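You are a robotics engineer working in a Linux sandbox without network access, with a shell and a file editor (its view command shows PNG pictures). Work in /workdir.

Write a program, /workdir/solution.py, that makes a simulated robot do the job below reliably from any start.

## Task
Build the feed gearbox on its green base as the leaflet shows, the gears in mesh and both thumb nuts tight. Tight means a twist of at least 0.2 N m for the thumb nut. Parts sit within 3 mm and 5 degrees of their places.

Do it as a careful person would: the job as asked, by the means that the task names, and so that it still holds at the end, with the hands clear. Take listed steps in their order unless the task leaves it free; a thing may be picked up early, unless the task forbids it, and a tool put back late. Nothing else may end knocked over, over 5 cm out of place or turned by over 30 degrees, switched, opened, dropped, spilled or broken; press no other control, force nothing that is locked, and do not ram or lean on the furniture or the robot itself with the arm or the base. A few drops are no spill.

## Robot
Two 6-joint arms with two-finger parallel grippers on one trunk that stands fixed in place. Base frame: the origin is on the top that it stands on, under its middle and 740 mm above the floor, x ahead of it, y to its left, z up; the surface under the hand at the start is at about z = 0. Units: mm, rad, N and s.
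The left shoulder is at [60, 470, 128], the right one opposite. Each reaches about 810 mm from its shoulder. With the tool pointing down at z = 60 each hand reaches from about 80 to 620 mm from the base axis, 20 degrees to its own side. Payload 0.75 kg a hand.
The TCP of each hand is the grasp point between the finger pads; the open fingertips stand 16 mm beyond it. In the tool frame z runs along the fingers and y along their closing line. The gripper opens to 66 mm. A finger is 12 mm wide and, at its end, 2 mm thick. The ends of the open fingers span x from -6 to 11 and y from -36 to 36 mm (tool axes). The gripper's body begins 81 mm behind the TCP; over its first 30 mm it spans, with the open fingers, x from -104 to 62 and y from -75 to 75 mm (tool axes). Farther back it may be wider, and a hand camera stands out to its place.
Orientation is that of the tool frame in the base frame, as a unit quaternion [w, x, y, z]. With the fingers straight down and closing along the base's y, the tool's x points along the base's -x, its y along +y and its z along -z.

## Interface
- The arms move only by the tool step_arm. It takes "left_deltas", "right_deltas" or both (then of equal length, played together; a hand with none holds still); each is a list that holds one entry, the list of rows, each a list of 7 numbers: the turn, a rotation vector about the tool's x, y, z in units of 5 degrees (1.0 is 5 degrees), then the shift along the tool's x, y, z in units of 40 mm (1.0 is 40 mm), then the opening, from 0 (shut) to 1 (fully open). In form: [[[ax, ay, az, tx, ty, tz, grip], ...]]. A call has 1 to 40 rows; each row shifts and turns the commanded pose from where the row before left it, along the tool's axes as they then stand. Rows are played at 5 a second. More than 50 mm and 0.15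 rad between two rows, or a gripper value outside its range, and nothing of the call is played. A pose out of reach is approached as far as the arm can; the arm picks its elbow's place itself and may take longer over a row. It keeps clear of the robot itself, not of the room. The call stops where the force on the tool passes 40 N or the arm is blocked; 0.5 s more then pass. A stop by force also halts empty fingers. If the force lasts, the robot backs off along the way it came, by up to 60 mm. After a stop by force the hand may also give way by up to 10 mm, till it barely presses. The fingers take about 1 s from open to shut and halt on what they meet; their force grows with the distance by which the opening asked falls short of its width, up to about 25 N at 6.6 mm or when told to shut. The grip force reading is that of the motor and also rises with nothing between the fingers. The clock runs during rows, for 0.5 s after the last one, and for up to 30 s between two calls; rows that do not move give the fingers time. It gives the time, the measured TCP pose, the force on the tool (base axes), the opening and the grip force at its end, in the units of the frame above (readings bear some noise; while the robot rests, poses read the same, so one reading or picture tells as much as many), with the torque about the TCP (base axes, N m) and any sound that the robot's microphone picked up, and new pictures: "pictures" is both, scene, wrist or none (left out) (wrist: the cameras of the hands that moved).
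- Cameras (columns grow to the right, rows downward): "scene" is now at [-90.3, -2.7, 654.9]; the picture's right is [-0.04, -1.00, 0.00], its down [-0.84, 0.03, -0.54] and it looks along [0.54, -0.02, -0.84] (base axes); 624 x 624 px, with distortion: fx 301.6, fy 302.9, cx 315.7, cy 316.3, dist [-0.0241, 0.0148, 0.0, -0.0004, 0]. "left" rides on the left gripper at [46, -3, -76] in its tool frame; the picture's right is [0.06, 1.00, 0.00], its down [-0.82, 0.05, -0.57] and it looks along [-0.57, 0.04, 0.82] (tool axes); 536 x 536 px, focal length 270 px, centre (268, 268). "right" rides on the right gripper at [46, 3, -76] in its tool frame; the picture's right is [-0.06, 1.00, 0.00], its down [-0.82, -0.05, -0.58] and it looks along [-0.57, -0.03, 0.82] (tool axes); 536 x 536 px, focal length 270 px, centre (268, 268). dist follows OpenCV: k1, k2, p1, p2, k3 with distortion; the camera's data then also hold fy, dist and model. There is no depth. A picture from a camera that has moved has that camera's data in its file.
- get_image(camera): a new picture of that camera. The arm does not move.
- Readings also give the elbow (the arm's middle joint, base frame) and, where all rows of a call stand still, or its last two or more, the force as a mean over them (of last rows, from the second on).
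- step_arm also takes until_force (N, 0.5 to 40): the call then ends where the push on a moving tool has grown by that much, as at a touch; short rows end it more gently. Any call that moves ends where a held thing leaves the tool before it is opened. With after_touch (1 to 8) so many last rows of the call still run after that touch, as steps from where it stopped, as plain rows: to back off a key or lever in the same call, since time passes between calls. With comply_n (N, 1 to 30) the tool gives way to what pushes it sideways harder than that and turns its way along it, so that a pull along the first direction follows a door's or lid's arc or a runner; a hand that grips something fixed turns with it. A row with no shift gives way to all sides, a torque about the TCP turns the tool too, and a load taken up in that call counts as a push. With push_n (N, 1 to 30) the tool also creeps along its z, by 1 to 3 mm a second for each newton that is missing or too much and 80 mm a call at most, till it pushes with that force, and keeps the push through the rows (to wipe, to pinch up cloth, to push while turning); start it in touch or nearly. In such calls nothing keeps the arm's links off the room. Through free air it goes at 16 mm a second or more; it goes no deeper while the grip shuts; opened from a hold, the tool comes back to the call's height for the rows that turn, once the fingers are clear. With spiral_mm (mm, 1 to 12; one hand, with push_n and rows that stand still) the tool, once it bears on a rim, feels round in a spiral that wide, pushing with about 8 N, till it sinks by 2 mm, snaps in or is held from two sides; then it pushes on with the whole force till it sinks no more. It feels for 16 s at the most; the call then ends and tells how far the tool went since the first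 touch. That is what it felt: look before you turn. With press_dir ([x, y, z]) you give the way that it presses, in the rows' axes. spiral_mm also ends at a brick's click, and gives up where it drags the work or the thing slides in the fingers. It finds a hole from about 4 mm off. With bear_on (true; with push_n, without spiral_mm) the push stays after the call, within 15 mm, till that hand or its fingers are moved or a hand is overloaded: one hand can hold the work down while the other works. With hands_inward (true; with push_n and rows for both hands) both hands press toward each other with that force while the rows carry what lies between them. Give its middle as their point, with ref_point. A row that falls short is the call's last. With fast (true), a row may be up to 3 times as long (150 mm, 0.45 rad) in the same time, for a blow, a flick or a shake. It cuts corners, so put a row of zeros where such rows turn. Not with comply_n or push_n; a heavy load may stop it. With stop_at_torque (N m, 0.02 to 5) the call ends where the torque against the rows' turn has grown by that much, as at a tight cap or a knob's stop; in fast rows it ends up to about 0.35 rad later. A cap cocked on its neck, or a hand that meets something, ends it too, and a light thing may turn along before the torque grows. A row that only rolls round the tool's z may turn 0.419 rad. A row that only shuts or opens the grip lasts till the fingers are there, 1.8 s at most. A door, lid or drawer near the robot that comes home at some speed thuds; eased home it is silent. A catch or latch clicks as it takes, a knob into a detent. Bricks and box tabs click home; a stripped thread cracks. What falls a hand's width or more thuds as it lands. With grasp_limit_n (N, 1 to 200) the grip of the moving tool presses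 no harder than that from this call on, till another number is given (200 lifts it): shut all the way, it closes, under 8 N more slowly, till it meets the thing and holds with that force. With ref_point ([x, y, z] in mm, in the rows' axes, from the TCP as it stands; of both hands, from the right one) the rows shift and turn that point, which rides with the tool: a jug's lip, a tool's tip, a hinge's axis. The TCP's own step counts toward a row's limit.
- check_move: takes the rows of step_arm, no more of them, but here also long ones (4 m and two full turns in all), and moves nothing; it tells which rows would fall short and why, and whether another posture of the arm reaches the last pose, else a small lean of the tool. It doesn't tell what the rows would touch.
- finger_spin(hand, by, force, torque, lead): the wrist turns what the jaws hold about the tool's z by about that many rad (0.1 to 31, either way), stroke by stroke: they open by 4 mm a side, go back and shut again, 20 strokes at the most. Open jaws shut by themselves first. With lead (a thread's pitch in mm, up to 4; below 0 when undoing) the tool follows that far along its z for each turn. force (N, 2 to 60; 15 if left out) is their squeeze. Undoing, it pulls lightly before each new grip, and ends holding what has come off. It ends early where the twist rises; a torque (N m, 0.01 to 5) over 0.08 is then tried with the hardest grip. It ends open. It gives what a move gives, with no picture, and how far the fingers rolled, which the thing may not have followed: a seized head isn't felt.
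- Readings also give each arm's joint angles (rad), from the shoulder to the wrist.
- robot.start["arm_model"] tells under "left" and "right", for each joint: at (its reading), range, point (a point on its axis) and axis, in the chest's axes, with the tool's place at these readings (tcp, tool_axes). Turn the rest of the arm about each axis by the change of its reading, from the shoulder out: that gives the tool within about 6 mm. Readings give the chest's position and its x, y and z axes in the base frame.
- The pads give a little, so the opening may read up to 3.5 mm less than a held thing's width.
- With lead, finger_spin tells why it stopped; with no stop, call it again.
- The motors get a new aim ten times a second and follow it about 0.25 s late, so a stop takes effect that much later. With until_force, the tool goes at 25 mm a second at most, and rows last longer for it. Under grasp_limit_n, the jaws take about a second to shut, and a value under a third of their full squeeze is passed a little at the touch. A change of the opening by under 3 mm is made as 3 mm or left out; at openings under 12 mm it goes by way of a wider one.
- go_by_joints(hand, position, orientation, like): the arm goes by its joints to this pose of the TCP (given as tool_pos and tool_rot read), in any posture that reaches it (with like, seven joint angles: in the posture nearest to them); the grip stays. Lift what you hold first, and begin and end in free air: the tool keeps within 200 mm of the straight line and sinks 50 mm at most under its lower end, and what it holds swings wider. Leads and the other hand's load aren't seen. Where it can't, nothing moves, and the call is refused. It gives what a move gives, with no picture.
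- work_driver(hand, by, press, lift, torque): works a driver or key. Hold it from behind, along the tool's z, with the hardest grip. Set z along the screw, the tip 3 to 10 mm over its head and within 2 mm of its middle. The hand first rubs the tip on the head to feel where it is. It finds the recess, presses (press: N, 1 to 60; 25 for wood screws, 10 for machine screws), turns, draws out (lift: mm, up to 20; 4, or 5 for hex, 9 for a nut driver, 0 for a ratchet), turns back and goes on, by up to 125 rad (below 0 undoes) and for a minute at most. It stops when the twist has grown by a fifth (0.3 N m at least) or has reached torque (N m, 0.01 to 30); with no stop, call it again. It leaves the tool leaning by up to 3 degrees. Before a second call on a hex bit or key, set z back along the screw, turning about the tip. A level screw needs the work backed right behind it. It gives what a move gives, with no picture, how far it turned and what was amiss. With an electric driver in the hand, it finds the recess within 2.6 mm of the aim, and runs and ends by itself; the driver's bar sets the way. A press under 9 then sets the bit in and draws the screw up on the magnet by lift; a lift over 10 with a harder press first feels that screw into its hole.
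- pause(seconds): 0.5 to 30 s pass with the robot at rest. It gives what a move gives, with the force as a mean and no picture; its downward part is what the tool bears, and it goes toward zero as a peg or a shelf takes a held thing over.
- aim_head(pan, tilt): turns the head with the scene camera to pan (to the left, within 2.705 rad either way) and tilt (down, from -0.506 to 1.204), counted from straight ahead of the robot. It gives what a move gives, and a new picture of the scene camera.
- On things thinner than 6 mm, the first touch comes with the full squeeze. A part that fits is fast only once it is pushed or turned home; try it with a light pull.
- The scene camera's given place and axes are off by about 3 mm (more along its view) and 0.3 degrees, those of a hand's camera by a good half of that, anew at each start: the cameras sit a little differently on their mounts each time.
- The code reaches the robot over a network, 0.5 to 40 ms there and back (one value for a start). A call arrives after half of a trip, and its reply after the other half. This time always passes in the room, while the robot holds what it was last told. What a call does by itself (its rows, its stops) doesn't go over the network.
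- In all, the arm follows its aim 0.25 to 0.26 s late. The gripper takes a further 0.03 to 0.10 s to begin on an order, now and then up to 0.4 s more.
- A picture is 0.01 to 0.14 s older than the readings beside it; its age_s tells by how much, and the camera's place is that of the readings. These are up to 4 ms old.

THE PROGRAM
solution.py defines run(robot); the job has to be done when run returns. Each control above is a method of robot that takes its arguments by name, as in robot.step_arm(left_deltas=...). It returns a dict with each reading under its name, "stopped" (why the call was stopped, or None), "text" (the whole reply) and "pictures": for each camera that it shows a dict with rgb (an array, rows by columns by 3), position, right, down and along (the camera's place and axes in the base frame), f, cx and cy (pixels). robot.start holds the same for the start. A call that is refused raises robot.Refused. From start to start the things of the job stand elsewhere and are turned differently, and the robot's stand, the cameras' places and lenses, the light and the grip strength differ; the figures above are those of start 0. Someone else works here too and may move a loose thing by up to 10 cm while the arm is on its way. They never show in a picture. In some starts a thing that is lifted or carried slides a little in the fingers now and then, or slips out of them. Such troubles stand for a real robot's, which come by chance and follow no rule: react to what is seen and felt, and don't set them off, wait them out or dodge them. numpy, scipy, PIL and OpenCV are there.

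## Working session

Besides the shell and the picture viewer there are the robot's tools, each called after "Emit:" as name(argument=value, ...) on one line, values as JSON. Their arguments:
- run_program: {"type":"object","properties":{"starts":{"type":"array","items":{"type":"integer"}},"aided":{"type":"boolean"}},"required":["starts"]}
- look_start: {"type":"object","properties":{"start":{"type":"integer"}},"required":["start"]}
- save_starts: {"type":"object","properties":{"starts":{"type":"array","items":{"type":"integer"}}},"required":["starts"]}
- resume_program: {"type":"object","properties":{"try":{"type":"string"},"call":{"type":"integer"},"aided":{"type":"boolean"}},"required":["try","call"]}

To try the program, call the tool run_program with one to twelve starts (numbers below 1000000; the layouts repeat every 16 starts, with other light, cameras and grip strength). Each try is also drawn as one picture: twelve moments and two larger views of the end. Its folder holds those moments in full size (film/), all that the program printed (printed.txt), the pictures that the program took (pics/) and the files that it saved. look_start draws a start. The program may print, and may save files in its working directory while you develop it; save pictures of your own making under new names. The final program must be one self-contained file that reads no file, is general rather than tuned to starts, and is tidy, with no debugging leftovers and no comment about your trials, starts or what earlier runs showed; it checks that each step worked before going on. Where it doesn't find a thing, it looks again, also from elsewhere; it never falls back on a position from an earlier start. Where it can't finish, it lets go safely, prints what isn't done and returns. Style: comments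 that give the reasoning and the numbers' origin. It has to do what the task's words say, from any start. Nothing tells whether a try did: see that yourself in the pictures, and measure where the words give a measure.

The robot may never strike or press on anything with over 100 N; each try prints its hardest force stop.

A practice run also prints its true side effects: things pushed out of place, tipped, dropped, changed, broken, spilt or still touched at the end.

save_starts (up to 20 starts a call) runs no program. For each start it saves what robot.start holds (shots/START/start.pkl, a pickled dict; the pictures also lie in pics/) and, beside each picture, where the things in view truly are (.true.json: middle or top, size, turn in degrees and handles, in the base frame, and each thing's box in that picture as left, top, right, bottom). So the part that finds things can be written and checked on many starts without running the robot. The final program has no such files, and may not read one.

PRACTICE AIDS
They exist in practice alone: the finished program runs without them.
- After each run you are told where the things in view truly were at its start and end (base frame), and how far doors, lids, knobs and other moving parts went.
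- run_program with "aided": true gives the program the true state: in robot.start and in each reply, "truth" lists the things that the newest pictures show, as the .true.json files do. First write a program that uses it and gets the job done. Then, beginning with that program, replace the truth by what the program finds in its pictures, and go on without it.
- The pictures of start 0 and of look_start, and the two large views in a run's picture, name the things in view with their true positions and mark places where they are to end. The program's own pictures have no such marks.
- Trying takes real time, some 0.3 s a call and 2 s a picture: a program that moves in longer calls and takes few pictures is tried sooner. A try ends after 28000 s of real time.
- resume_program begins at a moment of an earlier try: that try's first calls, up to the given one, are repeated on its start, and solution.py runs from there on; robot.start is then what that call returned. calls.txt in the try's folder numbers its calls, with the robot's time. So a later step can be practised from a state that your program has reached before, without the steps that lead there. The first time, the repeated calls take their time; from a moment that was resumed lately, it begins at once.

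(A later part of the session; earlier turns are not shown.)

```bash
cd /workdir; cat src/p8_grips.py src/p9_handling.py
```

```text
# ======================================================================================
# Grips: how the fingers stand to a part, chosen to suit both where it lies and where it goes.
# ======================================================================================

# Width between the pads, and the height on the part's axis of the pinch, which lies 6 mm
# above the fingertips. Each height keeps the tips about 3 mm over what lies below them.
GRIPS = {"shaft": (12, 50), "double gear": (31.5, 21.5), "pinion": (20, 22), "collar": (19, 9.5),
         "output gear": (55.5, 9), "plate": (36, 8.5), "bush": (23, 17.5), "nut": (27, 12.5)}
TILTS = np.array([0, 10, -10, 20, -20, 30, -30, 40, -40]) * DEG
SWINGS = np.arange(-60, 66, 5) * DEG    # the tilts at which a hand may turn a fallen part over
LOOK_HEIGHT = 50.0      # from so far above its grip the hand camera sees a part clear of the fingers


def pinch_point(kind):
    """The pads' middle lies 1.5 mm off the tool's axis, but a nut has to turn about that axis."""
    return np.array([0.0 if kind == "nut" else 1.5, 0.0, 10.0])


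def grip_pose(kind, yaw, tilt):
    """The tool's pose in the part's frame."""
    axes = hand_axes(yaw, tilt)
    lowest_corner = 6 * np.cos(tilt) + 5 * abs(np.sin(tilt))
    return pose((GRIPS[kind][1] + max(lowest_corner - 6, 0)) * UP - axes @ pinch_point(kind), axes)


def yaws_for(kind):
    """The hand's yaws in the part's frame. On teeth, each pad bridges a gap and rests on two."""
    count, first = {"plate": (2, 0), "double gear": (14, 0), "output gear": (26, 0.5)}.get(kind, (24, 0))
    return (np.arange(count) + first) * 2 * np.pi / count


def level_grips(kind, frame, yaws, tilts):
    """Tool poses whose closing line is level, however the part lies, with the fingertips 2 mm or
    more over what it rests on."""
    axes = np.array([hand_axes(yaw, tilt) for tilt in tilts for yaw in yaws])
    tools = np.array([pose(carry(frame, (GRIPS[kind][1] - 2) * UP) - a @ pinch_point(kind), a) for a in axes])
    tips = (tools[:, 2] @ [[-2, 7], [0, 0], [16, 16], [1, 1]]).min(1)
    tools[:, 2, 3] += np.maximum(carry(frame, SHAPES[kind].corners())[:, 2].min() + 2 - tips, 0)
    return tools


def open_gap(kind, side_room):
    return min(GRIPS[kind][0] + 2 * side_room, FULL_GAP)


def taking_gap(part):
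    """A part that has fallen often lies close to something else."""
    return open_gap(part.kind, 4 if part.tumbled else 7)


def ease(arm, things, tools, gap, rise, least=0.0):
    """How well the arm can work at each tool pose and up to `rise` mm above it: the room to spare
    up to 8 mm, less a charge for a leaning hand and awkward joints; minus infinity where it can't."""
    column = np.repeat(tools[:, None], 4, 1)
    column[..., 2, 3] += np.linspace(0, rise, 4)
    value = np.full(len(tools), -np.inf)
    tilt, slant = np.arccos(np.clip(-tools[:, 2, 2], -1, 1)), np.abs(tools[:, 2, 1])
    good = (tilt < 75 * DEG) & (slant < 0.4)
    if good.any():
        angles, reached = within_reach(arm, column[good][:, [0, -1]])
        angles = angles[reached.all(1)]
        good[good] = reached.all(1)
    if good.any():
        room = room_for_hand(things, column[good], gap)
        awkward = (0.4 * np.abs(angles[..., 5]) + 4 * np.maximum(np.abs(angles[..., 5]) - 2.3, 0)
                   + np.abs(angles[..., 3]) + 8 * np.maximum(np.abs(angles[..., 2] - 1.55) - 0.75, 0)).max(1)
        # The room under the fingertips is small by design, so it only has to be there.
        merit = 4 * np.minimum(room[:, 0], 1.5) + np.minimum(room[:, 1:].min(1), 8)
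        value[good] = np.where(room.min(1) > least, merit - awkward - 3 * tilt[good] - 30 * slant[good], -np.inf)
    return value


class Place:
    """Where a part is to be set down, on the table or in the frame of the base, and how far
    above that it first meets the rim or the tip that guides it."""

    def __init__(self, kind, frame, base=None, depth=0.0):
        self.kind, self.frame, self.base, self.depth = kind, frame, base, depth
        self.rise = depth + 24      # the height from which the hand looks before it comes down
        self.tilts = TILTS[:1] if kind == "nut" and base else TILTS     # a nut is turned by rolling the wrist

    @property
    def pose(self):
        return self.base.pose @ self.frame if self.base else self.frame


def turned_like(frame, other):
    """The frame, turned about its own axis to the other's yaw."""
    return pose(frame[:3, 3], swing(other[:3, 2], frame[:3, 2]) @ other[:3, :3])


def is_hole(view, point):
    """Seen from above, a hole has the edges of a shaft's top. But it is darker than what lies
    round it and no bluer, whereas steel reads at least a quarter bluer than the rack or the table."""
    middle, around = (np.median(view.sample(view.rgb, view.project([point + radius * heading(k) for k in range(12)])), 0)
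                      for radius in (2, 12))
    red, _, blue = np.log((middle + 6) / (around + 6))
    return blue < -0.4 and blue - red < 0.1


def sight(view, kind, expected, doubt, reach, others):
    """Finds a part within `reach` mm of its expected pose, whichever way its teeth stand."""
    shape = SHAPES[kind]
    yaws = np.arange(4) * np.pi / 2 / shape.teeth if shape.teeth else (0.0,)
    found = view.locate(shape, spun(expected, yaws), doubt, reach, others)
    if kind == "shaft" and is_hole(view, carry(found.pose, 68 * UP)):
        found.score = 0.0
    if kind == "double gear":
        # The large wheel fits after every tooth, but the small one only after half a turn.
        turned = spun(found.pose, np.arange(13) * np.pi / 13)
        best = max(turned, key=lambda frame: view.agreement(frame, *view.visible_edges(shape, frame, others)))
        found = view.fit(shape, best, doubt, others, turned_like(expected, best), best[:3, 3], (2, 1.5, 1.5))
    return found


# ======================================================================================
# Handling: finding a part, picking it up and setting it down.
# ======================================================================================

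def in_clear_view(view, point):
    """Whether a hand camera shows all that lies within 30 mm of a point, from no more than 280 mm."""
    around = point + 30 * np.array([heading(angle) for angle in np.arange(8) * np.pi / 4] + [UP])
    return view.shows(view.project(around)).all() and np.linalg.norm(point - view.camera[:3, 3]) < 280


class Handler(Bench):
    def merit(self, arm, things, tools, gap, rise, least=0.0):
        """The ease of these tool poses. Those within about 40 mm and 40 degrees of one that has failed come last."""
        return ease(arm, things, tools, gap, rise, least) - sum(
            15 * np.exp(-(((tools - failed) / [1, 1, 1, 40]) ** 2).sum((1, 2))) for failed in self.failed_grips)

    @contextlib.contextmanager
    def trying(self, tool):
        """Notes a tool pose as failed, unless what is tried with it runs through."""
        self.failed_grips.append(tool)
        yield
        self.failed_grips.pop()

    def plan(self, part, place, arms=None):
        """The best grip that takes the part to the place, as (merit, arm, tool pose at the part), or
        None. A part that has tumbled goes nowhere before it is stood up, so any level grip will do."""
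        if part.tumbled:
            top = part.pose[:3, 2]
            yaws = np.arctan2(top[1], top[0]) + np.arange(24)[::1 if top[2] < -0.95 else 12] * np.pi / 12
            ends = [part.pose] + [part.pose @ END_FOR_END] * (part.kind == "shaft")
            tools = np.vstack([level_grips(part.kind, frame, yaws, TILTS) for frame in ends])
        else:
            grips = np.array([grip_pose(part.kind, yaw, tilt) for tilt in place.tilts for yaw in yaws_for(part.kind)])
            tools = part.pose @ grips
        best = None
        for arm in arms or self.arms:
            merit = self.merit(arm, self.things(), tools, taking_gap(part), LOOK_HEIGHT)
            if np.isfinite(merit.max()) and not part.tumbled:
                # At the place the part may be turned any way, so only the tilt has to be the same.
                give = self.merit(arm, self.things(part), place.pose @ grips, open_gap(part.kind, 4), place.rise, -1)
                merit += give.reshape(len(place.tilts), -1).max(1).repeat(len(yaws_for(part.kind)))
            # A hand that is already over the part should not turn far from where it has measured.
            if arms:
                merit -= 3 * np.linalg.norm(turn_vector(tools[:, :3, :3] @ arm.tool[:3, :3].T), axis=1)
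            if np.isfinite(merit.max()) and (best is None or merit.max() > best[0]):
                best = merit.max(), arm, tools[merit.argmax()]
        return best

    def table_spots(self, part):
        """A grid of points on the table, and the room that the part would have round it at each."""
        spots = np.array([[x, y, 0.0] for x in range(100, 501, 25) for y in range(-350, 351, 25)])
        room = np.min([thing.shape.distance(carry(inverse(thing.pose), spots + 5 * UP)) for thing in self.things(part)], 0)
        return spots, room - SHAPES[part.kind].corners()[:, 0].max()

    def free_spots(self, part, place):
        """Free places on the table from which a hand can take the part to the place, best first."""
        spots, room = self.table_spots(part)
        first, second = self.nearest_arm(part.middle), self.nearest_arm(place.pose[:3, 3])
        stretch = sum(np.maximum(np.linalg.norm(spots - arm.shoulder * [1, 1, 0], axis=1) - 520, 0) for arm in (first, second))
        detour = np.linalg.norm(spots - place.pose[:3, 3], axis=1)
        for k in np.argsort(0.3 * stretch + 0.03 * detour - np.minimum(room, 45))[:40]:
            spot = Place(part.kind, upright(spots[k], yaw_of(self.base.pose)))
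            if room[k] > 18 and self.plan(Thing(part.kind, spot.pose), place):
                yield spot

    # ---------------------------------------------------------------- picking up

    def examine(self, view, part, reach):
        """Measures a loose part in a hand camera's picture and settles what it is and how it lies."""
        others = self.near(part.middle, part)
        found = {kind: self.find_resting(view, part, kind, reach, others) for kind in part.kinds}
        kind = max(found, key=lambda name: evidence(found[name], found.values()))
        trace(f"examine {kind}", view, [(SHAPES[kind], found[kind].pose, others)], *[x for k, s in found.items() for x in (k, s.score, s.count)], found[kind].pose[:3, 3], lean_of(found[kind].pose) / DEG, truly(kind, found[kind].pose))
        if found[kind].score < (0.55 if lean_of(found[kind].pose) > 10 * DEG else 0.47) or found[kind].count < 25:
            return self.dismiss(part)
        self.forget(part)
        part.become(kind, found[kind].pose)
        self.note_loose(part)
        return True

    def find_resting(self, view, part, kind, reach, others):
        """A part of this kind about where the given one is thought to be: standing level, leaning
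        on an edge or tumbled over. Each reading has to beat the plainest one by a margin, as more
        freedom always fits a little better."""
        shape, middle = SHAPES[kind], part.middle
        radius = shape.corners()[:, 0].max()
        around = [self.support(middle + (radius + 6) * heading(angle)) for angle in np.arange(12) * np.pi / 6]
        level = part.pose[2, 3] if kind in ("shaft", "plate") and not part.tumbled else self.support(middle)
        heights = {level, *around} | ({SLOT_FLOOR} if kind == "shaft" and RACK_TOP in around else set())
        frames = {height: upright([*middle[:2], height], yaw_of(part.pose)) for height in heights}
        tries = [(0.05 * (height != level), sight(view, kind, frame, spread([10, 10, 0.8], [1, 1, 10]), reach, others))
                 for height, frame in frames.items()]
        if kind == "plate":
            tries.append((0.1, view.locate(shape, [upright([*middle[:2], REST_TOP / 2], yaw_of(part.pose))],
                                           spread([10, 10, 6], 5), reach, others, (12, 9, 6, 4, 3, 2, 1.5, 1.5))))
        elif np.ptp(around) and kind != "shaft":
            # The rim rests on the lower level and the underside on the edge of the higher one.
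            # The few edges of a small round part tell its lean much less surely than teeth do.
            downhill = sum((max(around) - height) * heading(k * np.pi / 6) for k, height in enumerate(around))
            for lean in np.array([12, 20, 30]) * DEG:
                frame = resting(kind, [*middle[:2], min(around)], lean, np.arctan2(downhill[1], downhill[0]))
                tries.append((0.06 if shape.teeth else 0.18,
                              sight(view, kind, frame, spread([10, 10, 2], [4, 4, 10]), reach, others)))
        found = best_after_margins(tries)
        if kind in TUMBLES and (kind in self.fallen or part.tumbled or found.score < 0.6):
            # Where both ends are alike, half a turn of bearings is enough.
            bearings = np.arctan2(part.pose[1, 2], part.pose[0, 2]) + np.arange(-18, 18) * (5 if len(TUMBLES[kind]) == 1 else 10) * DEG
            source, outline = (view.hues, LYING_SHAFT) if kind == "shaft" else (view, shape)
            ways = [found] + [
                source.locate(outline, [resting(kind, [*middle[:2], height], lean * DEG, bearing)
                                        for bearing in (bearings if lean < 180 else [0])],
                              spread([10, 10, 0.5], [0.7, 0.7, 10]), reach, others, (5, 4, 3, 2, 1.5, 1.5))
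                for lean in TUMBLES[kind] for height in {self.support(middle), *around}]
            trace("ways", None, (), [(round(lean_of(w.pose) / DEG), round(w.score, 2), w.count) for w in ways])
            found = max(ways, key=lambda sighting: evidence(sighting, ways))
        return found

    def view_of(self, point):
        """A hand camera's picture of a point, from high enough to pass over any part, or None."""
        options = []
        for arm in self.arms:
            tools = np.array([aimed(arm, point, yaw * DEG, tilt * DEG, distance)
                              for yaw in range(0, 360, 30) for tilt in (0, 20) for distance in (205, 245)])
            merit = self.merit(arm, self.things(), tools, FULL_GAP, 0, 10) - 0.02 * tools[:, 2, 3]
            options.append((merit.max(), arm, tools[merit.argmax()]))
        merit, arm, tool = max(options, key=lambda option: option[0])
        if np.isinf(merit):
            return None
        self.park(*(other for other in self.arms if other is not arm))
        arm.opening = FULL_GAP
        with self.trying(tool):
            self.travel(arm, tool, pictures="wrist")
        return arm.look()

    def hunt(self, kind, guesses, enough=np.inf):
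        """Looks for a part where these guesses put it, until one agrees well enough, and notes the
        likeliest find."""
        finds = []
        while guesses and all(find.score < enough for find in finds):
            view, first = self.view_of(guesses[0].middle), guesses[0]
            shown = [guess for guess in guesses if view and (guess is first or in_clear_view(view, guess.middle))]
            guesses = [guess for guess in guesses[1:] if guess not in shown]
            for guess in shown:
                known = [thing for thing in self.things() if kind not in thing.kinds or len(thing.kinds) == 1]
                others = self.near(guess.middle, *set(self.things()) - set(known))
                found = self.find_resting(view, guess, kind, 32, others)
                middle = Thing(kind, found.pose).middle
                trace(f"hunt {kind}", view, [(SHAPES[kind], found.pose, others)], guess.middle, found.score, found.count, middle, lean_of(found.pose) / DEG, truly(kind, found.pose))
                # Only the rack holds a part inside itself.
                apart = clearance([thing for thing in known if thing.kind != "rack"], middle) > 3
                if found.score > 0.55 and found.count > 45 and apart and not self.was_dismissed(middle):
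                    finds.append(found)
        if finds:
            self.note_loose(Thing(kind, max(finds, key=lambda find: evidence(find, finds)).pose))
        return bool(finds)

    def search(self, kind):
        """Goes over the whole table with the hand cameras, which see what is hidden from the head."""
        points = [np.array([x, y, 0.0]) for x in range(30, 531, 50) for y in range(-450, 451, 50)]
        points.sort(key=lambda point: np.linalg.norm(point - self.fallen.get(kind, self.base.pose[:3, 3])))
        self.fallen.setdefault(kind, points[0])
        return self.hunt(kind, [Thing(kind, pose(point + self.support(point) * UP)) for point in points], 0.62)

    def pick_up(self, part, place):
        """Takes the part in a grip that suits the place. Returns the arm, or None if the hand
        camera shows that the survey was wrong about the part."""
        _, arm, tool = self.plan(part, place)
        arm.opening = open_gap(part.kind, 7)
        with self.trying(tool):
            self.travel(arm, shifted(tool, LOOK_HEIGHT * UP), pictures="wrist")
        found = self.examine(arm.look(), part, 16) and part.kind == place.kind
        # A second look, from just over the part, has to bear out the one that the hand was aimed by.
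        for _ in range(3):
            plan = found and self.plan(part, place, [arm])
            if not plan:
                break
            planned, tool, arm.opening = part.pose, plan[2], taking_gap(part)
            change = change_between(arm.tool, tool)
            if np.linalg.norm(change[3:]) > 20 * DEG or np.hypot(*change[:2]) > 25:
                with self.trying(tool):
                    self.travel(arm, shifted(tool, LOOK_HEIGHT * UP))
            arm.follow(arm.line(shifted(tool, 24 * UP), 10), pictures="wrist")
            found = self.examine(arm.look(), part, 5)
            if found and np.linalg.norm((part.pose - planned)[:3, 3]) < 6 and part.pose[:3, 2] @ planned[:3, 2] > 0.96:
                seen = part.pose if part.kind == "plate" else turned_like(part.pose, planned)
                with self.trying(tool):
                    self.close_on(arm, part, seen @ inverse(planned) @ tool)
                self.forget(part)
                arm.lift(LOOK_HEIGHT, pictures="wrist")
                self.check_hold(arm, arm.look())
                return arm
            arm.lift(LOOK_HEIGHT - 24)
        return None

    def close_on(self, arm, part, tool):
        """Lowers the open fingers round the part, to this tool pose, and closes them."""
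        arm.come_down(tool, (8, 0), within=1.1)
        if np.linalg.norm(arm.miss(tool)[:3]) > 4:
            raise Trouble(f"the {arm.side} hand did not get down to the {part.kind}")
        arm.grip(0)
        trace("closed", None, (), arm.gap, arm.miss(tool)[:3])
        # The pads give a little, so the opening reads up to 3.5 mm less than the width.
        if not -4 < arm.gap - GRIPS[part.kind][0] < 2:
            raise Trouble(f"the fingers closed to {arm.gap} mm, which is not the {part.kind}'s width")
        arm.part, arm.hold = part, inverse(arm.tool) @ part.pose
        arm.hold[1, 3] -= carry(arm.hold, GRIPS[part.kind][1] * UP)[1]    # closing has centred it
        arm.first_hold = arm.hold

    def forget(self, part):
        """Takes a part off all the lists of what lies about."""
        rack = self.large.get("rack")
        self.slots = [(kind, place) for kind, place in self.slots
                      if not rack or kind != part.kind or np.linalg.norm(carry(rack.pose, place) - part.pose[:3, 3]) > 10]
        self.large = {kind: thing for kind, thing in self.large.items() if thing is not part}
        self.loose, self.identified = ([thing for thing in things if thing is not part]
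                                       for things in (self.loose, self.identified))

    def dismiss(self, part):
        """Notes that there is no part where one was thought to be."""
        self.forget(part)
        self.dismissed.append(part.middle)
        return False

    def note_loose(self, part):
        """Notes a part that has been seen from close by, in place of whatever was guessed to be there."""
        for thing in list(self.loose):
            if part.shape.distance(carry(inverse(part.pose), [thing.middle]))[0] < 6:
                self.forget(thing)
        if part.kind == "plate":
            self.large["plate"] = part
        else:
            self.loose.append(part)
            self.identified.append(part)

    def check_hold(self, arm, view):
        """Measures where the part sits in the fingers. As a rule it is where it was taken. It can
        also sink between the pads or swivel, but such a reading has to fit clearly better."""
        shape, axes, taken = arm.part.shape, arm.tool[:3, :3], arm.tool @ arm.first_hold
        pinch = carry(arm.tool, pinch_point(arm.part.kind))
        others, reaches = self.near(pinch), (5, 3, 2, 1.5, 1.5)
        found = steady = view.fit(shape, arm.tool @ arm.hold, spread([1, 0.4, 0.8], [0.6, 0.8, 2], axes),
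                                  others, taken, pinch, reaches)
        sunk = clearest(view.fit(shape, shifted(taken, -drop * UP), spread([0.6, 0.6, 5], [0.8, 0.8, 2]),
                                 others, None, pinch, reaches) for drop in (2, 5, 8, 12, 16))
        if sunk.score > steady.score + 0.025 and (taken - sunk.pose)[2, 3] > 2.3:
            found = sunk
        if found.score < 0.6:
            starts = [changed(taken, np.r_[axes @ [x, 0, z], axes[:, 1] * swivel * DEG], pinch)
                      for x, z, swivel in itertools.product((-4, 0, 4), (0, 5), (-14, 0, 14))]
            swivelled = clearest(view.fit(shape, start, spread([3, 0.4, 3], [1.5, 8, 4], axes),
                                          others, None, pinch, (8, *reaches)) for start in starts)
            if swivelled.score > found.score + 0.15:
                found = swivelled
        trace(f"hold {arm.part.kind}", view, [(shape, found.pose, others)], steady.score, found.score, "SLID" * (found is not steady), change_between(arm.first_hold, inverse(arm.tool) @ found.pose, pinch_point(arm.part.kind)) * [1, 1, 1, 57, 57, 57], arm.gap, truly(arm.part.kind, found.pose))
        if found.score < 0.3:
            raise Trouble(f"the {arm.part.kind} can't be made out in the fingers")
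        arm.hold = inverse(arm.tool) @ found.pose
        if found is not steady:
            arm.first_hold = arm.hold

    # ---------------------------------------------------------------- setting down

    def best_yaw(self, arm, place, yaws):
        """The most convenient of these yaws for the held part at the place, or None if none will do."""
        tools = spun(place.pose, yaws) @ inverse(arm.hold)
        merit = self.merit(arm, self.things(), tools, open_gap(place.kind, 4), place.rise, -2.5)
        return yaws[merit.argmax()] if np.isfinite(merit.max()) else None

    def bring(self, arm, place, yaws):
        """Carries the part over its place, turned by one of these yaws, which it returns."""
        yaw = self.best_yaw(arm, place, yaws)
        if yaw is None:
            raise Trouble("the hand can't set it down in this grip")
        tool = place.pose @ upright([0, 0, 0], yaw) @ inverse(arm.hold)
        self.travel(arm, shifted(tool, place.rise * UP), pictures="wrist")
        return yaw

    def set_aside(self, arm, place):
        """Puts the part on the table. The soft arm presses with about 2 N for the last 5 mm."""
        goal = place.pose @ upright([0, 0, 0], self.bring(arm, place, yaws_for(place.kind)))
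        with contextlib.suppress(Trouble):      # it has to be put down however it is held
            self.check_hold(arm, arm.look())
        arm.follow(arm.line(shifted(goal, 6 * UP) @ inverse(arm.hold), 8))
        arm.follow(arm.line(shifted(goal, -5 * UP) @ inverse(arm.hold), 2), rest=2)
        part, arm.part = arm.part, None
        part.pose = shifted(goal, ((arm.tool @ arm.hold) - goal)[:3, 3] * [1, 1, 0])
        trace("set aside", None, (), (arm.tool @ arm.hold)[:3, 3], goal[:3, 3], lean_of(goal) / DEG, np.arccos(-arm.tool[2, 2]) / DEG)
        self.note_loose(part)
        arm.grip(open_gap(part.kind, 4))
        arm.lift(LOOK_HEIGHT)

    def turning_place(self, arm):
        """The free spot and the yaw at which the hand can best swing its part upright: (spot, yaw,
        the tilts that it can have there with the part lying, and with the part standing)."""
        kind, forward = arm.part.kind, arm.hold[0, 2] < 0
        spots, room = self.table_spots(arm.part)
        # The wrist has most play at a middle reach.
        promise = np.minimum(room, 70) - 0.2 * np.abs(np.linalg.norm(spots - arm.shoulder, axis=1) - 430)
        options = []
        for _ in range(8):
            spot = spots[promise.argmax()]
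            promise[np.linalg.norm(spots - spot, axis=1) < 55] = -np.inf
            for yaw in np.arange(12) * np.pi / 6:
                merits = [self.merit(arm, self.things(), level_grips(kind, resting(kind, spot, lean, yaw), [yaw], SWINGS),
                                     open_gap(kind, 4), 30) for lean in (np.pi / 2, 0)]
                # The hand comes upright, and can't swing through a posture that it can't have.
                stretches = [ndimage.label(np.isfinite(merit))[0] for merit in merits]
                lying, standing = (SWINGS[(stretch > 0) & (stretch == stretch[SWINGS == 0])] for stretch in stretches)
                if len(lying) and len(standing):
                    sweep = standing[-1] - lying[0] if forward else lying[-1] - standing[0]
                    worth = min(sweep / DEG, 90) + np.mean(merits, where=np.isfinite(merits))
                    options.append((worth, spot, yaw, lying, standing))
            if options and max(option[0] for option in options) > 95:
                break
        if not options:
            raise Trouble("there is no room to stand it up")
        return max(options, key=lambda option: option[0])[1:]

    def stand_up(self, arm):
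        """Stands the tumbled part that the hand holds on the table. The hand swings through 80
        degrees or so before its body meets the table, so it lays the part down, swings back and
        takes it again. The fingers stay round it meanwhile, as it would roll away."""
        part, kind = arm.part, arm.part.kind
        if kind == "shaft" and carry(inverse(arm.hold), pinch_point(kind))[2] < 34:
            arm.hold = arm.first_hold = arm.hold @ END_FOR_END      # the end that is held becomes its top
        spot, yaw, lying, standing = self.turning_place(arm)
        # Let go so far from a position of rest, a part falls into it.
        slack, clear = (4 if kind == "shaft" else 20) * DEG, (GRIPS[kind][1] + 25) * UP
        self.travel(arm, pose(spot + clear + 30 * UP, hand_axes(yaw)), pictures="wrist")
        for _ in range(4):
            self.check_hold(arm, arm.look())
            # In a given grip, the part's lean and the hand's tilt add up to this angle.
            total = np.arctan2(-arm.hold[0, 2], -arm.hold[2, 2])
            for lean in np.array([0, *sorted(TUMBLES[kind], key=lambda angle: angle != 90)]) * DEG * np.sign(total):
                tilt = np.clip(total - lean, *(lying if lean else standing)[[0, -1]])
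                if abs(total - lean - tilt) < slack:
                    break
            over = pose(spot + clear, hand_axes(yaw, tilt))
            corners = carry(over @ arm.hold, part.shape.corners())
            down = shifted(over, spot - [*corners.mean(0)[:2], corners[:, 2].min()])
            arm.follow(arm.line(over, 14))
            arm.come_down(shifted(down, 5 * UP), (0,), within=2)
            arm.follow(arm.line(shifted(down, -2 * UP), 2), rest=2)
            arm.part, part.pose = None, resting(kind, [*Thing(kind, arm.tool @ arm.hold).middle[:2], 0], lean, yaw)
            trace("laid", None, (), total / DEG, lean / DEG, tilt / DEG, lying[[0, -1]] / DEG, standing[[0, -1]] / DEG, spot, yaw, arm.miss(down)[:3], truly(kind, part.pose))
            self.note_loose(part)
            arm.grip(open_gap(kind, 4))
            if not lean:
                break
            # It swings back no farther than the next stroke needs: tilted pads grip with a corner only.
            side, (rest, tilts) = np.sign(lean), (np.pi / 2, lying) if abs(lean) > 2 else (0, standing)
            back = [side * np.clip((side * tilts).max() + slack / 2 + rest - abs(lean), (side * lying).min(), 0)]
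            arm.follow(arm.line(shifted(level_grips(kind, part.pose, [yaw], back)[0], 3 * UP), 14), pictures="wrist")
            if not self.examine(arm.look(), part, 6) or not part.tumbled or abs(part.pose[:3, 2] @ arm.tool[:3, 1]) > 0.3:
                break
            self.close_on(arm, part, level_grips(kind, part.pose, [yaw], back)[0])
            self.forget(part)
            arm.lift(clear[2] - arm.tool[2, 3], pictures="wrist")
        if not arm.part:
            arm.follow(arm.line(arm.tool @ pose([0, 0, -25]), 8))
            arm.lift(LOOK_HEIGHT)
```

```bash
cd /workdir; cat src/pa_build.py; cat dev/full.py dev/drop.py dev/sumry.sh dev/mkres.sh
```

```text
# ======================================================================================
# Building: the leaflet's steps.
# ======================================================================================

SHAFT_TOP, PLATE_TOP = 74.0, POST_TOP + 10
# Each part in the leaflet's order, with its place along the base (x runs to the right of one
# who reads the label), the height of its underside, and that of the rim or tip that it meets first.
STEPS = ([("shaft", x, SHAFT_TOP - 68, BASE_TOP) for x in (0, -HOLE_PITCH, HOLE_PITCH)]
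         + [("double gear", 0, BASE_TOP, SHAFT_TOP), ("pinion", -HOLE_PITCH, BASE_TOP, SHAFT_TOP),
            ("collar", HOLE_PITCH, BASE_TOP, SHAFT_TOP), ("output gear", HOLE_PITCH, BASE_TOP + 14, SHAFT_TOP),
            ("plate", 0, POST_TOP, SHAFT_TOP)]
         + [("bush", x, POST_TOP, SHAFT_TOP) for x in (0, -HOLE_PITCH, HOLE_PITCH)]
         + [("nut", x, PLATE_TOP, STUD_TOP) for x in (-POST_PITCH, POST_PITCH)])
MESHING = ("pinion", "output gear")
# Heights over its seat at which a part meets a second edge: teeth, the studs or the plate's holes.
LEDGES = {"pinion": 12, "output gear": 12, "plate": STUD_TOP - POST_TOP - 3, "bush": 10}
SEATED = 3.5    # the pictures put a part that is on its seat 0 to 2 mm above it
THREAD = 1.25 / (2 * np.pi)     # mm a radian, M8
# Twists on the nut in N m, beyond what the wrist reads while the nut runs free. The first leaves
# a fifth of margin over the 0.2 that are asked; the pads begin to slip at about the second.
TIGHT, VERY_TIGHT = 0.24, 0.29


class Builder(Handler):
    def fetch(self, place):
        """Brings a hand to hold a part for this place, and returns its arm."""
        stuck, pans = [], [0.35, -0.35]
        for _ in range(16):
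            self.survey()
            suspects, self.suspects = self.suspects, []
            if suspects and place.kind != "plate" and self.hunt(place.kind, suspects):
                continue
            parts = self.candidates(place, stuck)
            while pans and not parts:
                self.survey(pans.pop())
                parts = self.candidates(place, stuck)
            trace("survey", None, (), [(t.kind, t.pose[:2, 3].astype(int).tolist()) for t in parts])
            if not parts:
                if place.kind != "plate" and not stuck and self.search(place.kind):
                    continue
                self.dismissed = []
                raise Trouble("no hand can get at it" if stuck else "it was not found")
            part = parts[0]
            part.become(place.kind, part.pose, part.kinds)
            # If no one grip suits both ends of the way, the part goes by way of a spot on the table.
            goals = itertools.chain([place], [] if part.tumbled else self.free_spots(part, place))
            goal = next((goal for goal in goals if self.plan(part, goal)), None)
            if goal:
                arm = self.pick_up(part, goal)
                if arm and part.tumbled:
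                    self.stand_up(arm)
                elif arm and goal is not place:
                    self.set_aside(arm, goal)
                elif arm:
                    return arm
            elif part in self.identified:
                stuck.append(part)
            else:
                view = self.view_of(part.middle)
                self.examine(view, part, 30) if view else self.dismiss(part)
        raise Trouble("it could not be picked up")

    def candidates(self, place, stuck):
        """The loose things that may be the part for this place: the surest first, then the nearest."""
        return sorted((thing for thing in self.things(*self.fitted, *stuck) if place.kind in thing.kinds),
                      key=lambda thing: (thing.kinds.index(place.kind), len(thing.kinds), thing not in self.identified,
                                         np.linalg.norm(thing.pose[:3, 3] - place.pose[:3, 3])))

    # ---------------------------------------------------------------- measuring at the base

    def register(self, arm, held=()):
        """Measures the held part, the base and what stands on it in one picture, so that what is
        left of the arm's errors drops out between them."""
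        view, tip, held = arm.look(), carry(arm.tool, TIP), list(held)
        if arm.part:
            self.check_hold(arm, view)
            held = [(arm.part.shape, arm.tool @ arm.hold)]
        others = held + self.near(tip, self.base)
        level = upright(self.base.pose[:3, 3] * [1, 1, 0], yaw_of(self.base.pose))
        found = view.fit(self.base.shape, self.base.pose, spread([2, 2, 1.2], [0.3, 0.3, 0.6]), others, level, tip,
                         (6, 4, 3, 2, 1.5, 1.5))
        if found.score < 0.6:
            pushed = view.locate(self.base.shape, spun(level, np.arange(-9, 10, 3) * DEG), spread([10, 10, 1.2], [0.3, 0.3, 3]), 25, others)
            found = pushed if pushed.score > found.score + 0.1 else found
        change = change_between(self.base.pose, found.pose, tip) * [1, 1, 1, 57, 57, 57]   # trace
        if found.score < 0.45:
            trace("register", view, [(self.base.shape, found.pose, others)], "FAILED", found.score, found.count, change)
            raise Trouble("the base is not where it was")
        self.move(self.base, found.pose)
        for part in self.fitted:
            if part.kind in ("shaft", "double gear", "plate"):
                seen = self.measure_fitted(view, part, held)
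                if seen.score > 0.55 and seen.count > 40:
                    self.note_fitted(part, seen.pose)
        trace("register", view, [(t.shape, t.pose, held + self.near(t.pose[:3, 3], t)) for t in [self.base] + self.fitted], found.score, found.count, change)
        return view

    def note_fitted(self, part, seen):
        """A part on its seat is at a known height and level, whatever the picture says; only a shaft leans."""
        position = [*seen[:2, 3], part.place.pose[2, 3]]
        part.pose = pose(position, seen[:3, :3] if part.kind == "shaft" else turned_like(part.place.pose, seen)[:3, :3])
        if part not in self.fitted:
            self.fitted.append(part)
            self.suspects = []

    def measure_fitted(self, view, part, held=(), height=0.0):
        """A part at its place or so far above it. A shaft can lean by 2 degrees in its hole."""
        others = list(held) + self.near(part.pose[:3, 3], part)
        expected = shifted(turned_like(part.place.pose, part.pose), height * UP)
        if part.kind == "shaft":
            return view.fit(part.shape, expected, spread([0.2, 0.2, 1], [1.2, 1.2, 0.01]), others, None,
                            carry(expected, 8 * UP), (6, 4, 3, 2, 1.5))
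        if part.shape.teeth:
            return sight(view, part.kind, expected, spread([0.7, 0.7, 1], [0.7, 0.7, 10]), 1, others)
        return view.fit(part.shape, expected, spread([0.7, 0.7, 1], 0.5), others, reaches=(5, 3, 2, 1.5, 1.5))

    def yaws_at(self, arm, place):
        """The yaws that the held part may have at its place: for a nut, that at the start of a
        stroke; for a wheel, those at which its teeth fall into the gaps of the double gear's."""
        if place.kind == "nut":
            return [yaw_of(inverse(place.pose) @ self.stroke_range(arm, place)[0] @ arm.hold)]
        if place.kind not in MESHING:
            return yaws_for(place.kind)
        teeth = SHAPES[place.kind].teeth
        double = next(part for part in self.fitted if part.kind == "double gear")
        yaw = yaw_of(inverse(self.base.pose) @ double.pose)
        # Count in pitches from the line between the shafts to a tooth, on both wheels in the
        # same sense: in mesh the two counts add up to one half.
        if place.kind == "pinion":
            other, towards = (yaw + np.pi / 26 - np.pi) * 26 / (2 * np.pi), 0
        else:
            other, towards = yaw * 14 / (2 * np.pi), np.pi - np.pi / 26
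        return towards + (0.5 - other + np.arange(teeth)) * 2 * np.pi / teeth

    def tool_for(self, arm, place, yaw, height):
        """The tool pose that has the held part so far above its place. On a shaft it follows the shaft's lean."""
        goal = place.pose @ upright(height * UP, yaw)
        for shaft in self.fitted:
            if shaft.kind == "shaft" and place.kind != "plate" and shaft.place.frame[0, 3] == place.frame[0, 3] and height > 14:
                goal[:2, 3] = carry(shaft.pose, min(goal[2, 3] - shaft.pose[2, 3], 68) * UP)[:2]
        return goal @ inverse(arm.hold)

    def offset(self, arm, place):
        """Where the held part is, seen from its place."""
        return (inverse(place.pose) @ arm.tool @ arm.hold)[:3, 3]

    # ---------------------------------------------------------------- fitting

    def approach(self, arm, place, yaws):
        """Brings the part to 3 mm over its entry, looking twice on the way. Returns its yaw."""
        yaw = self.bring(arm, place, yaws)
        self.register(arm)
        arm.come_down(self.tool_for(arm, place, yaw, place.depth + 11), (0,), arm.hold[:3, 3], 3, pictures="wrist")
        self.register(arm)
        arm.come_down(self.tool_for(arm, place, yaw, place.depth + 3), (3, 0), arm.hold[:3, 3], 0.8)
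        arm.settle()
        trace_pose("above", self, arm, place)
        return yaw

    def sink(self, arm, place, yaw, height, radius=0.0, rock=0.0, **options):
        """Aims the part at a height, and returns where it gets to. The arm yields 2 mm to the
        newton, so a rim stops it gently. A chamfer catches it from 1.5 mm off; to catch it from
        farther, it circles on the way with this radius, and a wheel rocks by this angle. The
        last rows run straight, so that the part is not left pressed to one side."""
        top = (inverse(place.pose) @ arm.true_tool(arm.aim) @ arm.hold)[2, 3]
        rows = 38 if radius else int(abs(top - height) / 2.5) + 1
        tools = []
        for share in np.arange(1, rows + 1) / rows:
            swell = np.clip(8 * min(share, 0.88 - share), 0, 1)
            tool = self.tool_for(arm, place, yaw + swell * rock * np.sin(7 * np.pi * share), top + share * (height - top))
            tools.append(shifted(tool, swell * radius * heading(10 * np.pi * share)))
        arm.follow(arm.angles_for(tools, arm.aim)[0], rest=2, touching=True, **options)
        trace_pose(f"sink {height:.0f} r{radius}", self, arm, place)
        return self.offset(arm, place)[2]

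    def pass_edge(self, arm, place, yaw, edge, radius, rock=0.0):
        """Feels the part past an edge at this height, and tells whether it has got past."""
        height = self.sink(arm, place, yaw, edge - 8, radius, rock)
        # Friction in the joints can hold the arm back by some mm, which a firmer push tells from a rim.
        if edge - 4 < height < edge - 0.5:
            height = self.sink(arm, place, yaw, edge - 13)
        return height < edge - 4

    def enter(self, arm, place):
        """Starts the part on its shaft or stud, or in its hole."""
        for radius in (1.6, 2.2, 2.8, 2.0):
            yaw = self.approach(arm, place, self.yaws_at(arm, place))
            if place.kind == "nut":
                # A nut stays on the tip until it is turned, so the picture has to tell.
                self.sink(arm, place, yaw, place.depth - 7, radius - 0.6, pictures="wrist")
                self.register(arm)
                trace_pose("nut on", self, arm, place)
                if np.hypot(*self.offset(arm, place)[:2]) < 2:
                    return
            elif self.pass_edge(arm, place, yaw, place.depth, radius):
                return
            trace("MISSED")
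            self.sink(arm, place, yaw, place.depth + 15)
        raise Trouble(f"the {place.kind} did not enter")

    def seat(self, arm, place):
        """Takes a part that has entered down to its seat, or as far as it will go."""
        turned = yaw_of(inverse(place.pose) @ arm.tool @ arm.hold)
        yaw = min(self.yaws_at(arm, place), key=lambda other: abs(wrap(other - turned)))
        ledge = LEDGES.get(place.kind)
        if ledge and self.offset(arm, place)[2] > ledge - 4:
            pitch = 2 * np.pi / arm.part.shape.teeth if place.kind in MESHING else 0.0
            for radius, rock in [(1.0, 0.15), (1.5, 0.7), (2.5, 0.7)]:
                self.sink(arm, place, yaw, ledge + 2)
                if self.pass_edge(arm, place, yaw, ledge, radius, rock * pitch):
                    break
                trace("LEDGE")
            else:
                return
        while self.offset(arm, place)[2] > 14:
            aim = max(self.offset(arm, place)[2] - 15, 4)
            if self.sink(arm, place, yaw, aim) > aim + 6 and self.sink(arm, place, yaw, aim, 1.5) > aim + 6:
                trace("JAMMED")
                return
        if self.sink(arm, place, yaw, -4) > SEATED:
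            trace("HIGH")
            self.sink(arm, place, yaw, -6, 1.3)

    def find_at(self, arm, place, left):
        """The part that the hand camera sees at the place or above it, or None. `left` is the
        part that the fingers have just let go of there, if any."""
        part = left or Thing(place.kind, place.pose)
        part.place = place
        if np.linalg.norm((arm.tool - place.pose)[:2, 3]) > 60:
            arm.opening = open_gap(part.kind, 7)
            self.travel(arm, shifted(self.grip_at(arm, part), (place.depth + 30) * UP), pictures="wrist")
        view = self.register(arm, [(part.shape, part.pose)] if left else [])
        heights = {0, LEDGES.get(place.kind, 6), np.clip((part.pose - place.pose)[2, 3], 0, place.depth)}
        # The edges of an empty place can agree by up to 0.55; a higher reading has to fit clearly better.
        tries = [(0.1 * (height > 0), self.measure_fitted(view, part, height=height)) for height in heights]
        seen = best_after_margins(tries)
        trace("released", None, (), seen.score, seen.count, (inverse(place.pose) @ seen.pose)[:3, 3], truly(part.kind, seen.pose))
        part.pose = seen.pose
        return part if seen.score > (0.35 if left else 0.6) else None

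    def grip_at(self, arm, part):
        """A tool pose that grips a part at its place or above it."""
        if part.kind == "nut":
            return shifted(self.stroke_range(arm, part.place)[0], (part.pose - part.place.pose)[:3, 3])
        plan = self.plan(part, part.place, [arm])
        if not plan:
            raise Trouble(f"the hand has no room to take the {part.kind} again")
        return plan[2]

    def take_again(self, arm, part):
        """Grips a part that has stopped short of its seat."""
        trace("AGAIN")
        tool = self.grip_at(arm, part)
        arm.grip(open_gap(part.kind, 5))
        self.travel(arm, shifted(tool, LOOK_HEIGHT * UP))
        arm.follow(arm.line(shifted(tool, 24 * UP), 10))
        with self.trying(tool):
            self.close_on(arm, part, tool)
        arm.settle()

    # ---------------------------------------------------------------- the nuts

    def stroke_range(self, arm, place):
        """Tool poses at the nut, 0.1 rad apart in the sense that tightens, through the longest
        stretch in which the wrist can roll and the hand has room."""
        middle = place.pose @ grip_pose("nut", 0, 0)
        rolled = arm.angles_for(middle)[0] @ arm.roll
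        tools = np.array([middle @ upright([0, 0, 0], angle - rolled) for angle in np.arange(-2.4, 2.41, 0.1)])
        free = room_for_hand(self.things(), tools, open_gap("nut", 5)) > 2
        stretches, count = ndimage.label(free)
        if count == 0:
            raise Trouble("the hand has no room to turn the nut")
        return tools[stretches == np.bincount(stretches)[1:].argmax() + 1]

    def turn_nut(self, arm, angle, step, **options):
        count = max(round(angle / step), 1)
        tools = [shifted(arm.tool @ upright([0, 0, 0], angle * share), -THREAD * angle * share * UP)
                 for share in np.arange(1, count + 1) / count]
        arm.follow(arm.angles_for(tools, arm.angles + np.outer(np.arange(1, count + 1) / count, angle * arm.roll))[0], **options)
        return arm.reply[arm.side + "_wrist_torque"][2]

    def tighten(self, arm, drag):
        """Adds twist in small steps, and returns the most that the nut has had. Pads that slip
        on the knurls walk off the nut, so it ends at the first signs of that."""
        start, twists = arm.tool[:3, 3], [0.0]
        for step in range(12):
            twists.append(self.turn_nut(arm, 0.04, 0.04, rest=2) - drag)
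            trace("twist", None, (), twists[-1], arm.tool[:3, 3], arm.gap)
            most = np.convolve(twists, [0.5, 0.5], "valid").max()      # of two readings, against their noise
            running_free = step == 3 and most < 0.08
            slipping = most > TIGHT and twists[-1] < most or np.linalg.norm(arm.tool[:3, 3] - start) > 1.5
            if most > VERY_TIGHT or running_free or slipping:
                break
        return most

    def screw_on(self, arm, place):
        """Turns the nut down stroke by stroke, looking at it before each new grip, until it is tight."""
        tools = self.stroke_range(arm, place)
        # The last 0.5 rad of the range are kept for tightening; a call has room for 3.9 rad.
        stroke = min(0.1 * (len(tools) - 6), 3.9)
        height, drags, twist = min(self.offset(arm, place)[2], place.depth - 1), [0.1], 0.0
        nut, arm.part = arm.part, None
        nut.place, nut.pose = place, arm.tool @ arm.hold
        trace_state("nut", self, arm, place, nut)
        # The thread takes about 40 rad. Once the nut bears, it is only turned in small steps.
        for _ in range(int(60 / stroke) + 6):
            gripped, bears = arm.tool[:3, 3], twist > 0.1
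            if not bears:
                # Slowly, as a stop takes 0.25 s to act, and 0.3 rad past the seat the pads would slip.
                drags.append(self.turn_nut(arm, stroke, 0.1, stop_at_torque=0.15))
                trace("stroke", None, (), stroke, drags[-1], arm.tool[:3, 3], arm.gap, arm.reply["stopped"])
                height -= THREAD * stroke
                bears = arm.reply["stopped"] or drags[-1] > 0.2
            self.check_nut_grip(arm, gripped)
            twist = self.tighten(arm, np.median(np.abs(drags))) if bears else 0.0
            self.check_nut_grip(arm, gripped)
            arm.grip(open_gap("nut", 5))
            start = pose(arm.tool[:3, 3], tools[0][:3, :3])
            back = arm.angles_for(start)[0] - arm.angles
            arm.follow(arm.angles + np.linspace(0, 1, int(np.abs(back).max() / 0.14) + 6)[1:, None] * back, pictures="wrist")
            seen = self.measure_fitted(self.register(arm), nut, height=max(height, 0))
            height = (inverse(place.pose) @ seen.pose)[2, 3]
            trace("nut seen", None, (), seen.score, (inverse(place.pose) @ seen.pose)[:3, 3], twist, truly("nut", seen.pose))
            if seen.score < 0.4:
                raise Trouble("it can't be made out on its stud")
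            nut.pose = seen.pose
            # A nut that binds at the top of its thread gives twist as well, but it is seen
            # 7 to 9 mm over the plate, and a seated one 1 to 4 mm.
            if twist > TIGHT and height < 5.5:
                self.note_fitted(nut, nut.pose)
                return arm.lift(45)
            start[:3, 3] = carry(nut.pose, GRIPS["nut"][1] * UP) - start[:3, :3] @ pinch_point("nut")
            arm.come_down(start, (), pinch_point("nut"), 0.8)
            arm.grip(0)
            self.check_nut_grip(arm, start[:3, 3])
        raise Trouble("it did not become tight")

    def check_nut_grip(self, arm, gripped):
        """Fingers that have left the nut's middle would push the loose base about by the nut."""
        if arm.gap < GRIPS["nut"][0] - 2 or np.linalg.norm(arm.tool[:2, 3] - gripped[:2]) > 4:
            raise Trouble("the fingers have come off it")

    # ---------------------------------------------------------------- the whole job

    def release(self, place):
        """Opens the hands and raises them clear. A part that has entered is let go where it is,
        and returned: drawn off again, it could bind and bring its shaft along. Any other is kept."""
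        left = None
        for arm in self.arms:
            if arm.part:
                offset = self.offset(arm, place)
                if np.hypot(*offset[:2]) < 6 and offset[2] < place.depth - 3:
                    left, arm.part = arm.part, None
                    left.pose = arm.tool @ arm.hold
            if arm.opening == 0 and not arm.part:
                arm.grip(max(arm.gap + 8, open_gap(place.kind, 4)))
                arm.lift(20 if place.kind == "shaft" else 45, pictures="wrist")
            elif arm.tool[2, 3] < 120:
                arm.lift(45)
        return left

    def put_down(self, place):
        """Stands what a hand still holds on the table, so that it can be taken in a fresh grip."""
        for arm in self.arms:
            if arm.part and arm.part.tumbled:
                self.stand_up(arm)
            elif arm.part:
                arm.part.pose = arm.tool @ arm.hold
                spots = (spot for spot in self.free_spots(arm.part, place)
                         if self.best_yaw(arm, spot, yaws_for(spot.kind)) is not None)
                self.set_aside(arm, first_of(spots, f"there is no room to put the {place.kind} down"))

    def fit_part(self, place):
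        """Fits a part and checks it. Each round goes on from wherever the one before has left it."""
        arm, troubled = None, False
        for attempt in range(8):
            try:
                left = self.release(place) if attempt else None
                if troubled:
                    self.survey()
                troubled = False
                self.put_down(place)
                part = arm and self.find_at(arm, place, left)
                if not part:
                    arm = None      # nothing is at the place, even if the next line fails
                    arm = self.fetch(place)
                    self.enter(arm, place)
                elif place.kind != "nut" and (part.pose - place.pose)[2, 3] < SEATED:
                    return self.note_fitted(part, part.pose)
                else:
                    self.take_again(arm, part)
                if place.kind == "nut":
                    return self.screw_on(arm, place)
                self.seat(arm, place)
            except (Trouble, self.robot.Refused) as trouble:
                trace("TROUBLE", None, (), trouble)
                print(f"Trouble with the {place.kind}: {trouble}.")
                troubled = True
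                trace_state("trouble", self, place)
        raise Trouble(f"the {place.kind} could not be fitted")

    def build(self, first=0):
        if not first:
            self.survey()
            for arm in self.arms:
                self.calibrate(arm)
        for step, (kind, x, z, entry) in list(enumerate(STEPS))[first:]:
            trace_state(f"step{step}", self)
            self.fit_part(Place(kind, pose([x, 0, z]), self.base, entry - z))
        for arm in self.arms:
            self.park(arm)
        trace("DONE")
for f in('lib','aid','tr'): exec(open(f'/workdir/dev/{f}.py').read())
def run(robot):
    robot=Spy(robot);b=Builder(robot)
    try: b.build()
    except Exception:
        import traceback;trace('EXC',None,(),traceback.format_exc()[-700:])
for f in('lib','aid','tr'): exec(open(f'/workdir/dev/{f}.py').read())
CHANCE=0.85
class Dropper(Builder):
    def bring(self,arm,place,yaws):
        if place.base and not getattr(place,'tested',False):
            place.tested=True
            if self.rng.random()<CHANCE and place.kind not in SKIP:
                yaw=self.best_yaw(arm,place,yaws)
                tool=shifted(place.pose@upright([0,0,0],yaw)@inverse(arm.hold),place.rise*UP)
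                path=route(arm,self.things(),arm.angles_for(tool)[0])
                d=np.linalg.norm(arm.true_tool(path)[:,:3,3]-arm.tool[:3,3],axis=1)
                k=int((d<self.rng.uniform(10,90)).sum())
                if k: arm.follow(path[:k],rest=0)
                if TILT: 
                    T=arm.tool;arm.follow(arm.line(pose(T[:3,3]+10*UP,T[:3,:3]@turn([0,self.rng.choice([-1,1])*self.rng.uniform(10,30)*DEG,0]))))
                trace('DROP',None,(),place.kind,arm.tool[:3,3])
                part=arm.part;arm.part=None;arm.grip(open_gap(place.kind,3));arm.part=part;arm.grip(0)
        return super().bring(arm,place,yaws)
SKIP=('double gear','output gear','plate','shaft');TILT=True
def run(robot):
    robot=Spy(robot);b=Dropper(robot);b.rng=np.random.default_rng(int(abs(robot.start['left_tool_pos'][0])*10))
    try: b.build()
    except Exception:
        import traceback;trace('EXC',None,(),traceback.format_exc()[-700:])
#!/bin/bash
# one summary per try
for d in /workdir/runs/$1*; do echo "== $(basename $d) $(grep -c DONE $d/trace.txt) $(tail -1 $d/calls.txt | cut -d' ' -f1-2)"; grep -a "TROUBLE\|SLID\|MISSED\|LEDGE\|JAMMED\|HIGH\|FAILED\|Error\|Trouble:" $d/trace.txt | sed 's/  */ /g' | cut -c1-${2:-150} | head -${3:-8}; done
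#!/bin/bash
# mkres.sh RUN CKFILE DROP UPTO
(echo "CK='/workdir/runs/$1/ck/$2.pkl';DROP=${3:-0};UPTO=${4:-13}"; cat /workdir/dev/res.py) > /workdir/solution.py
```

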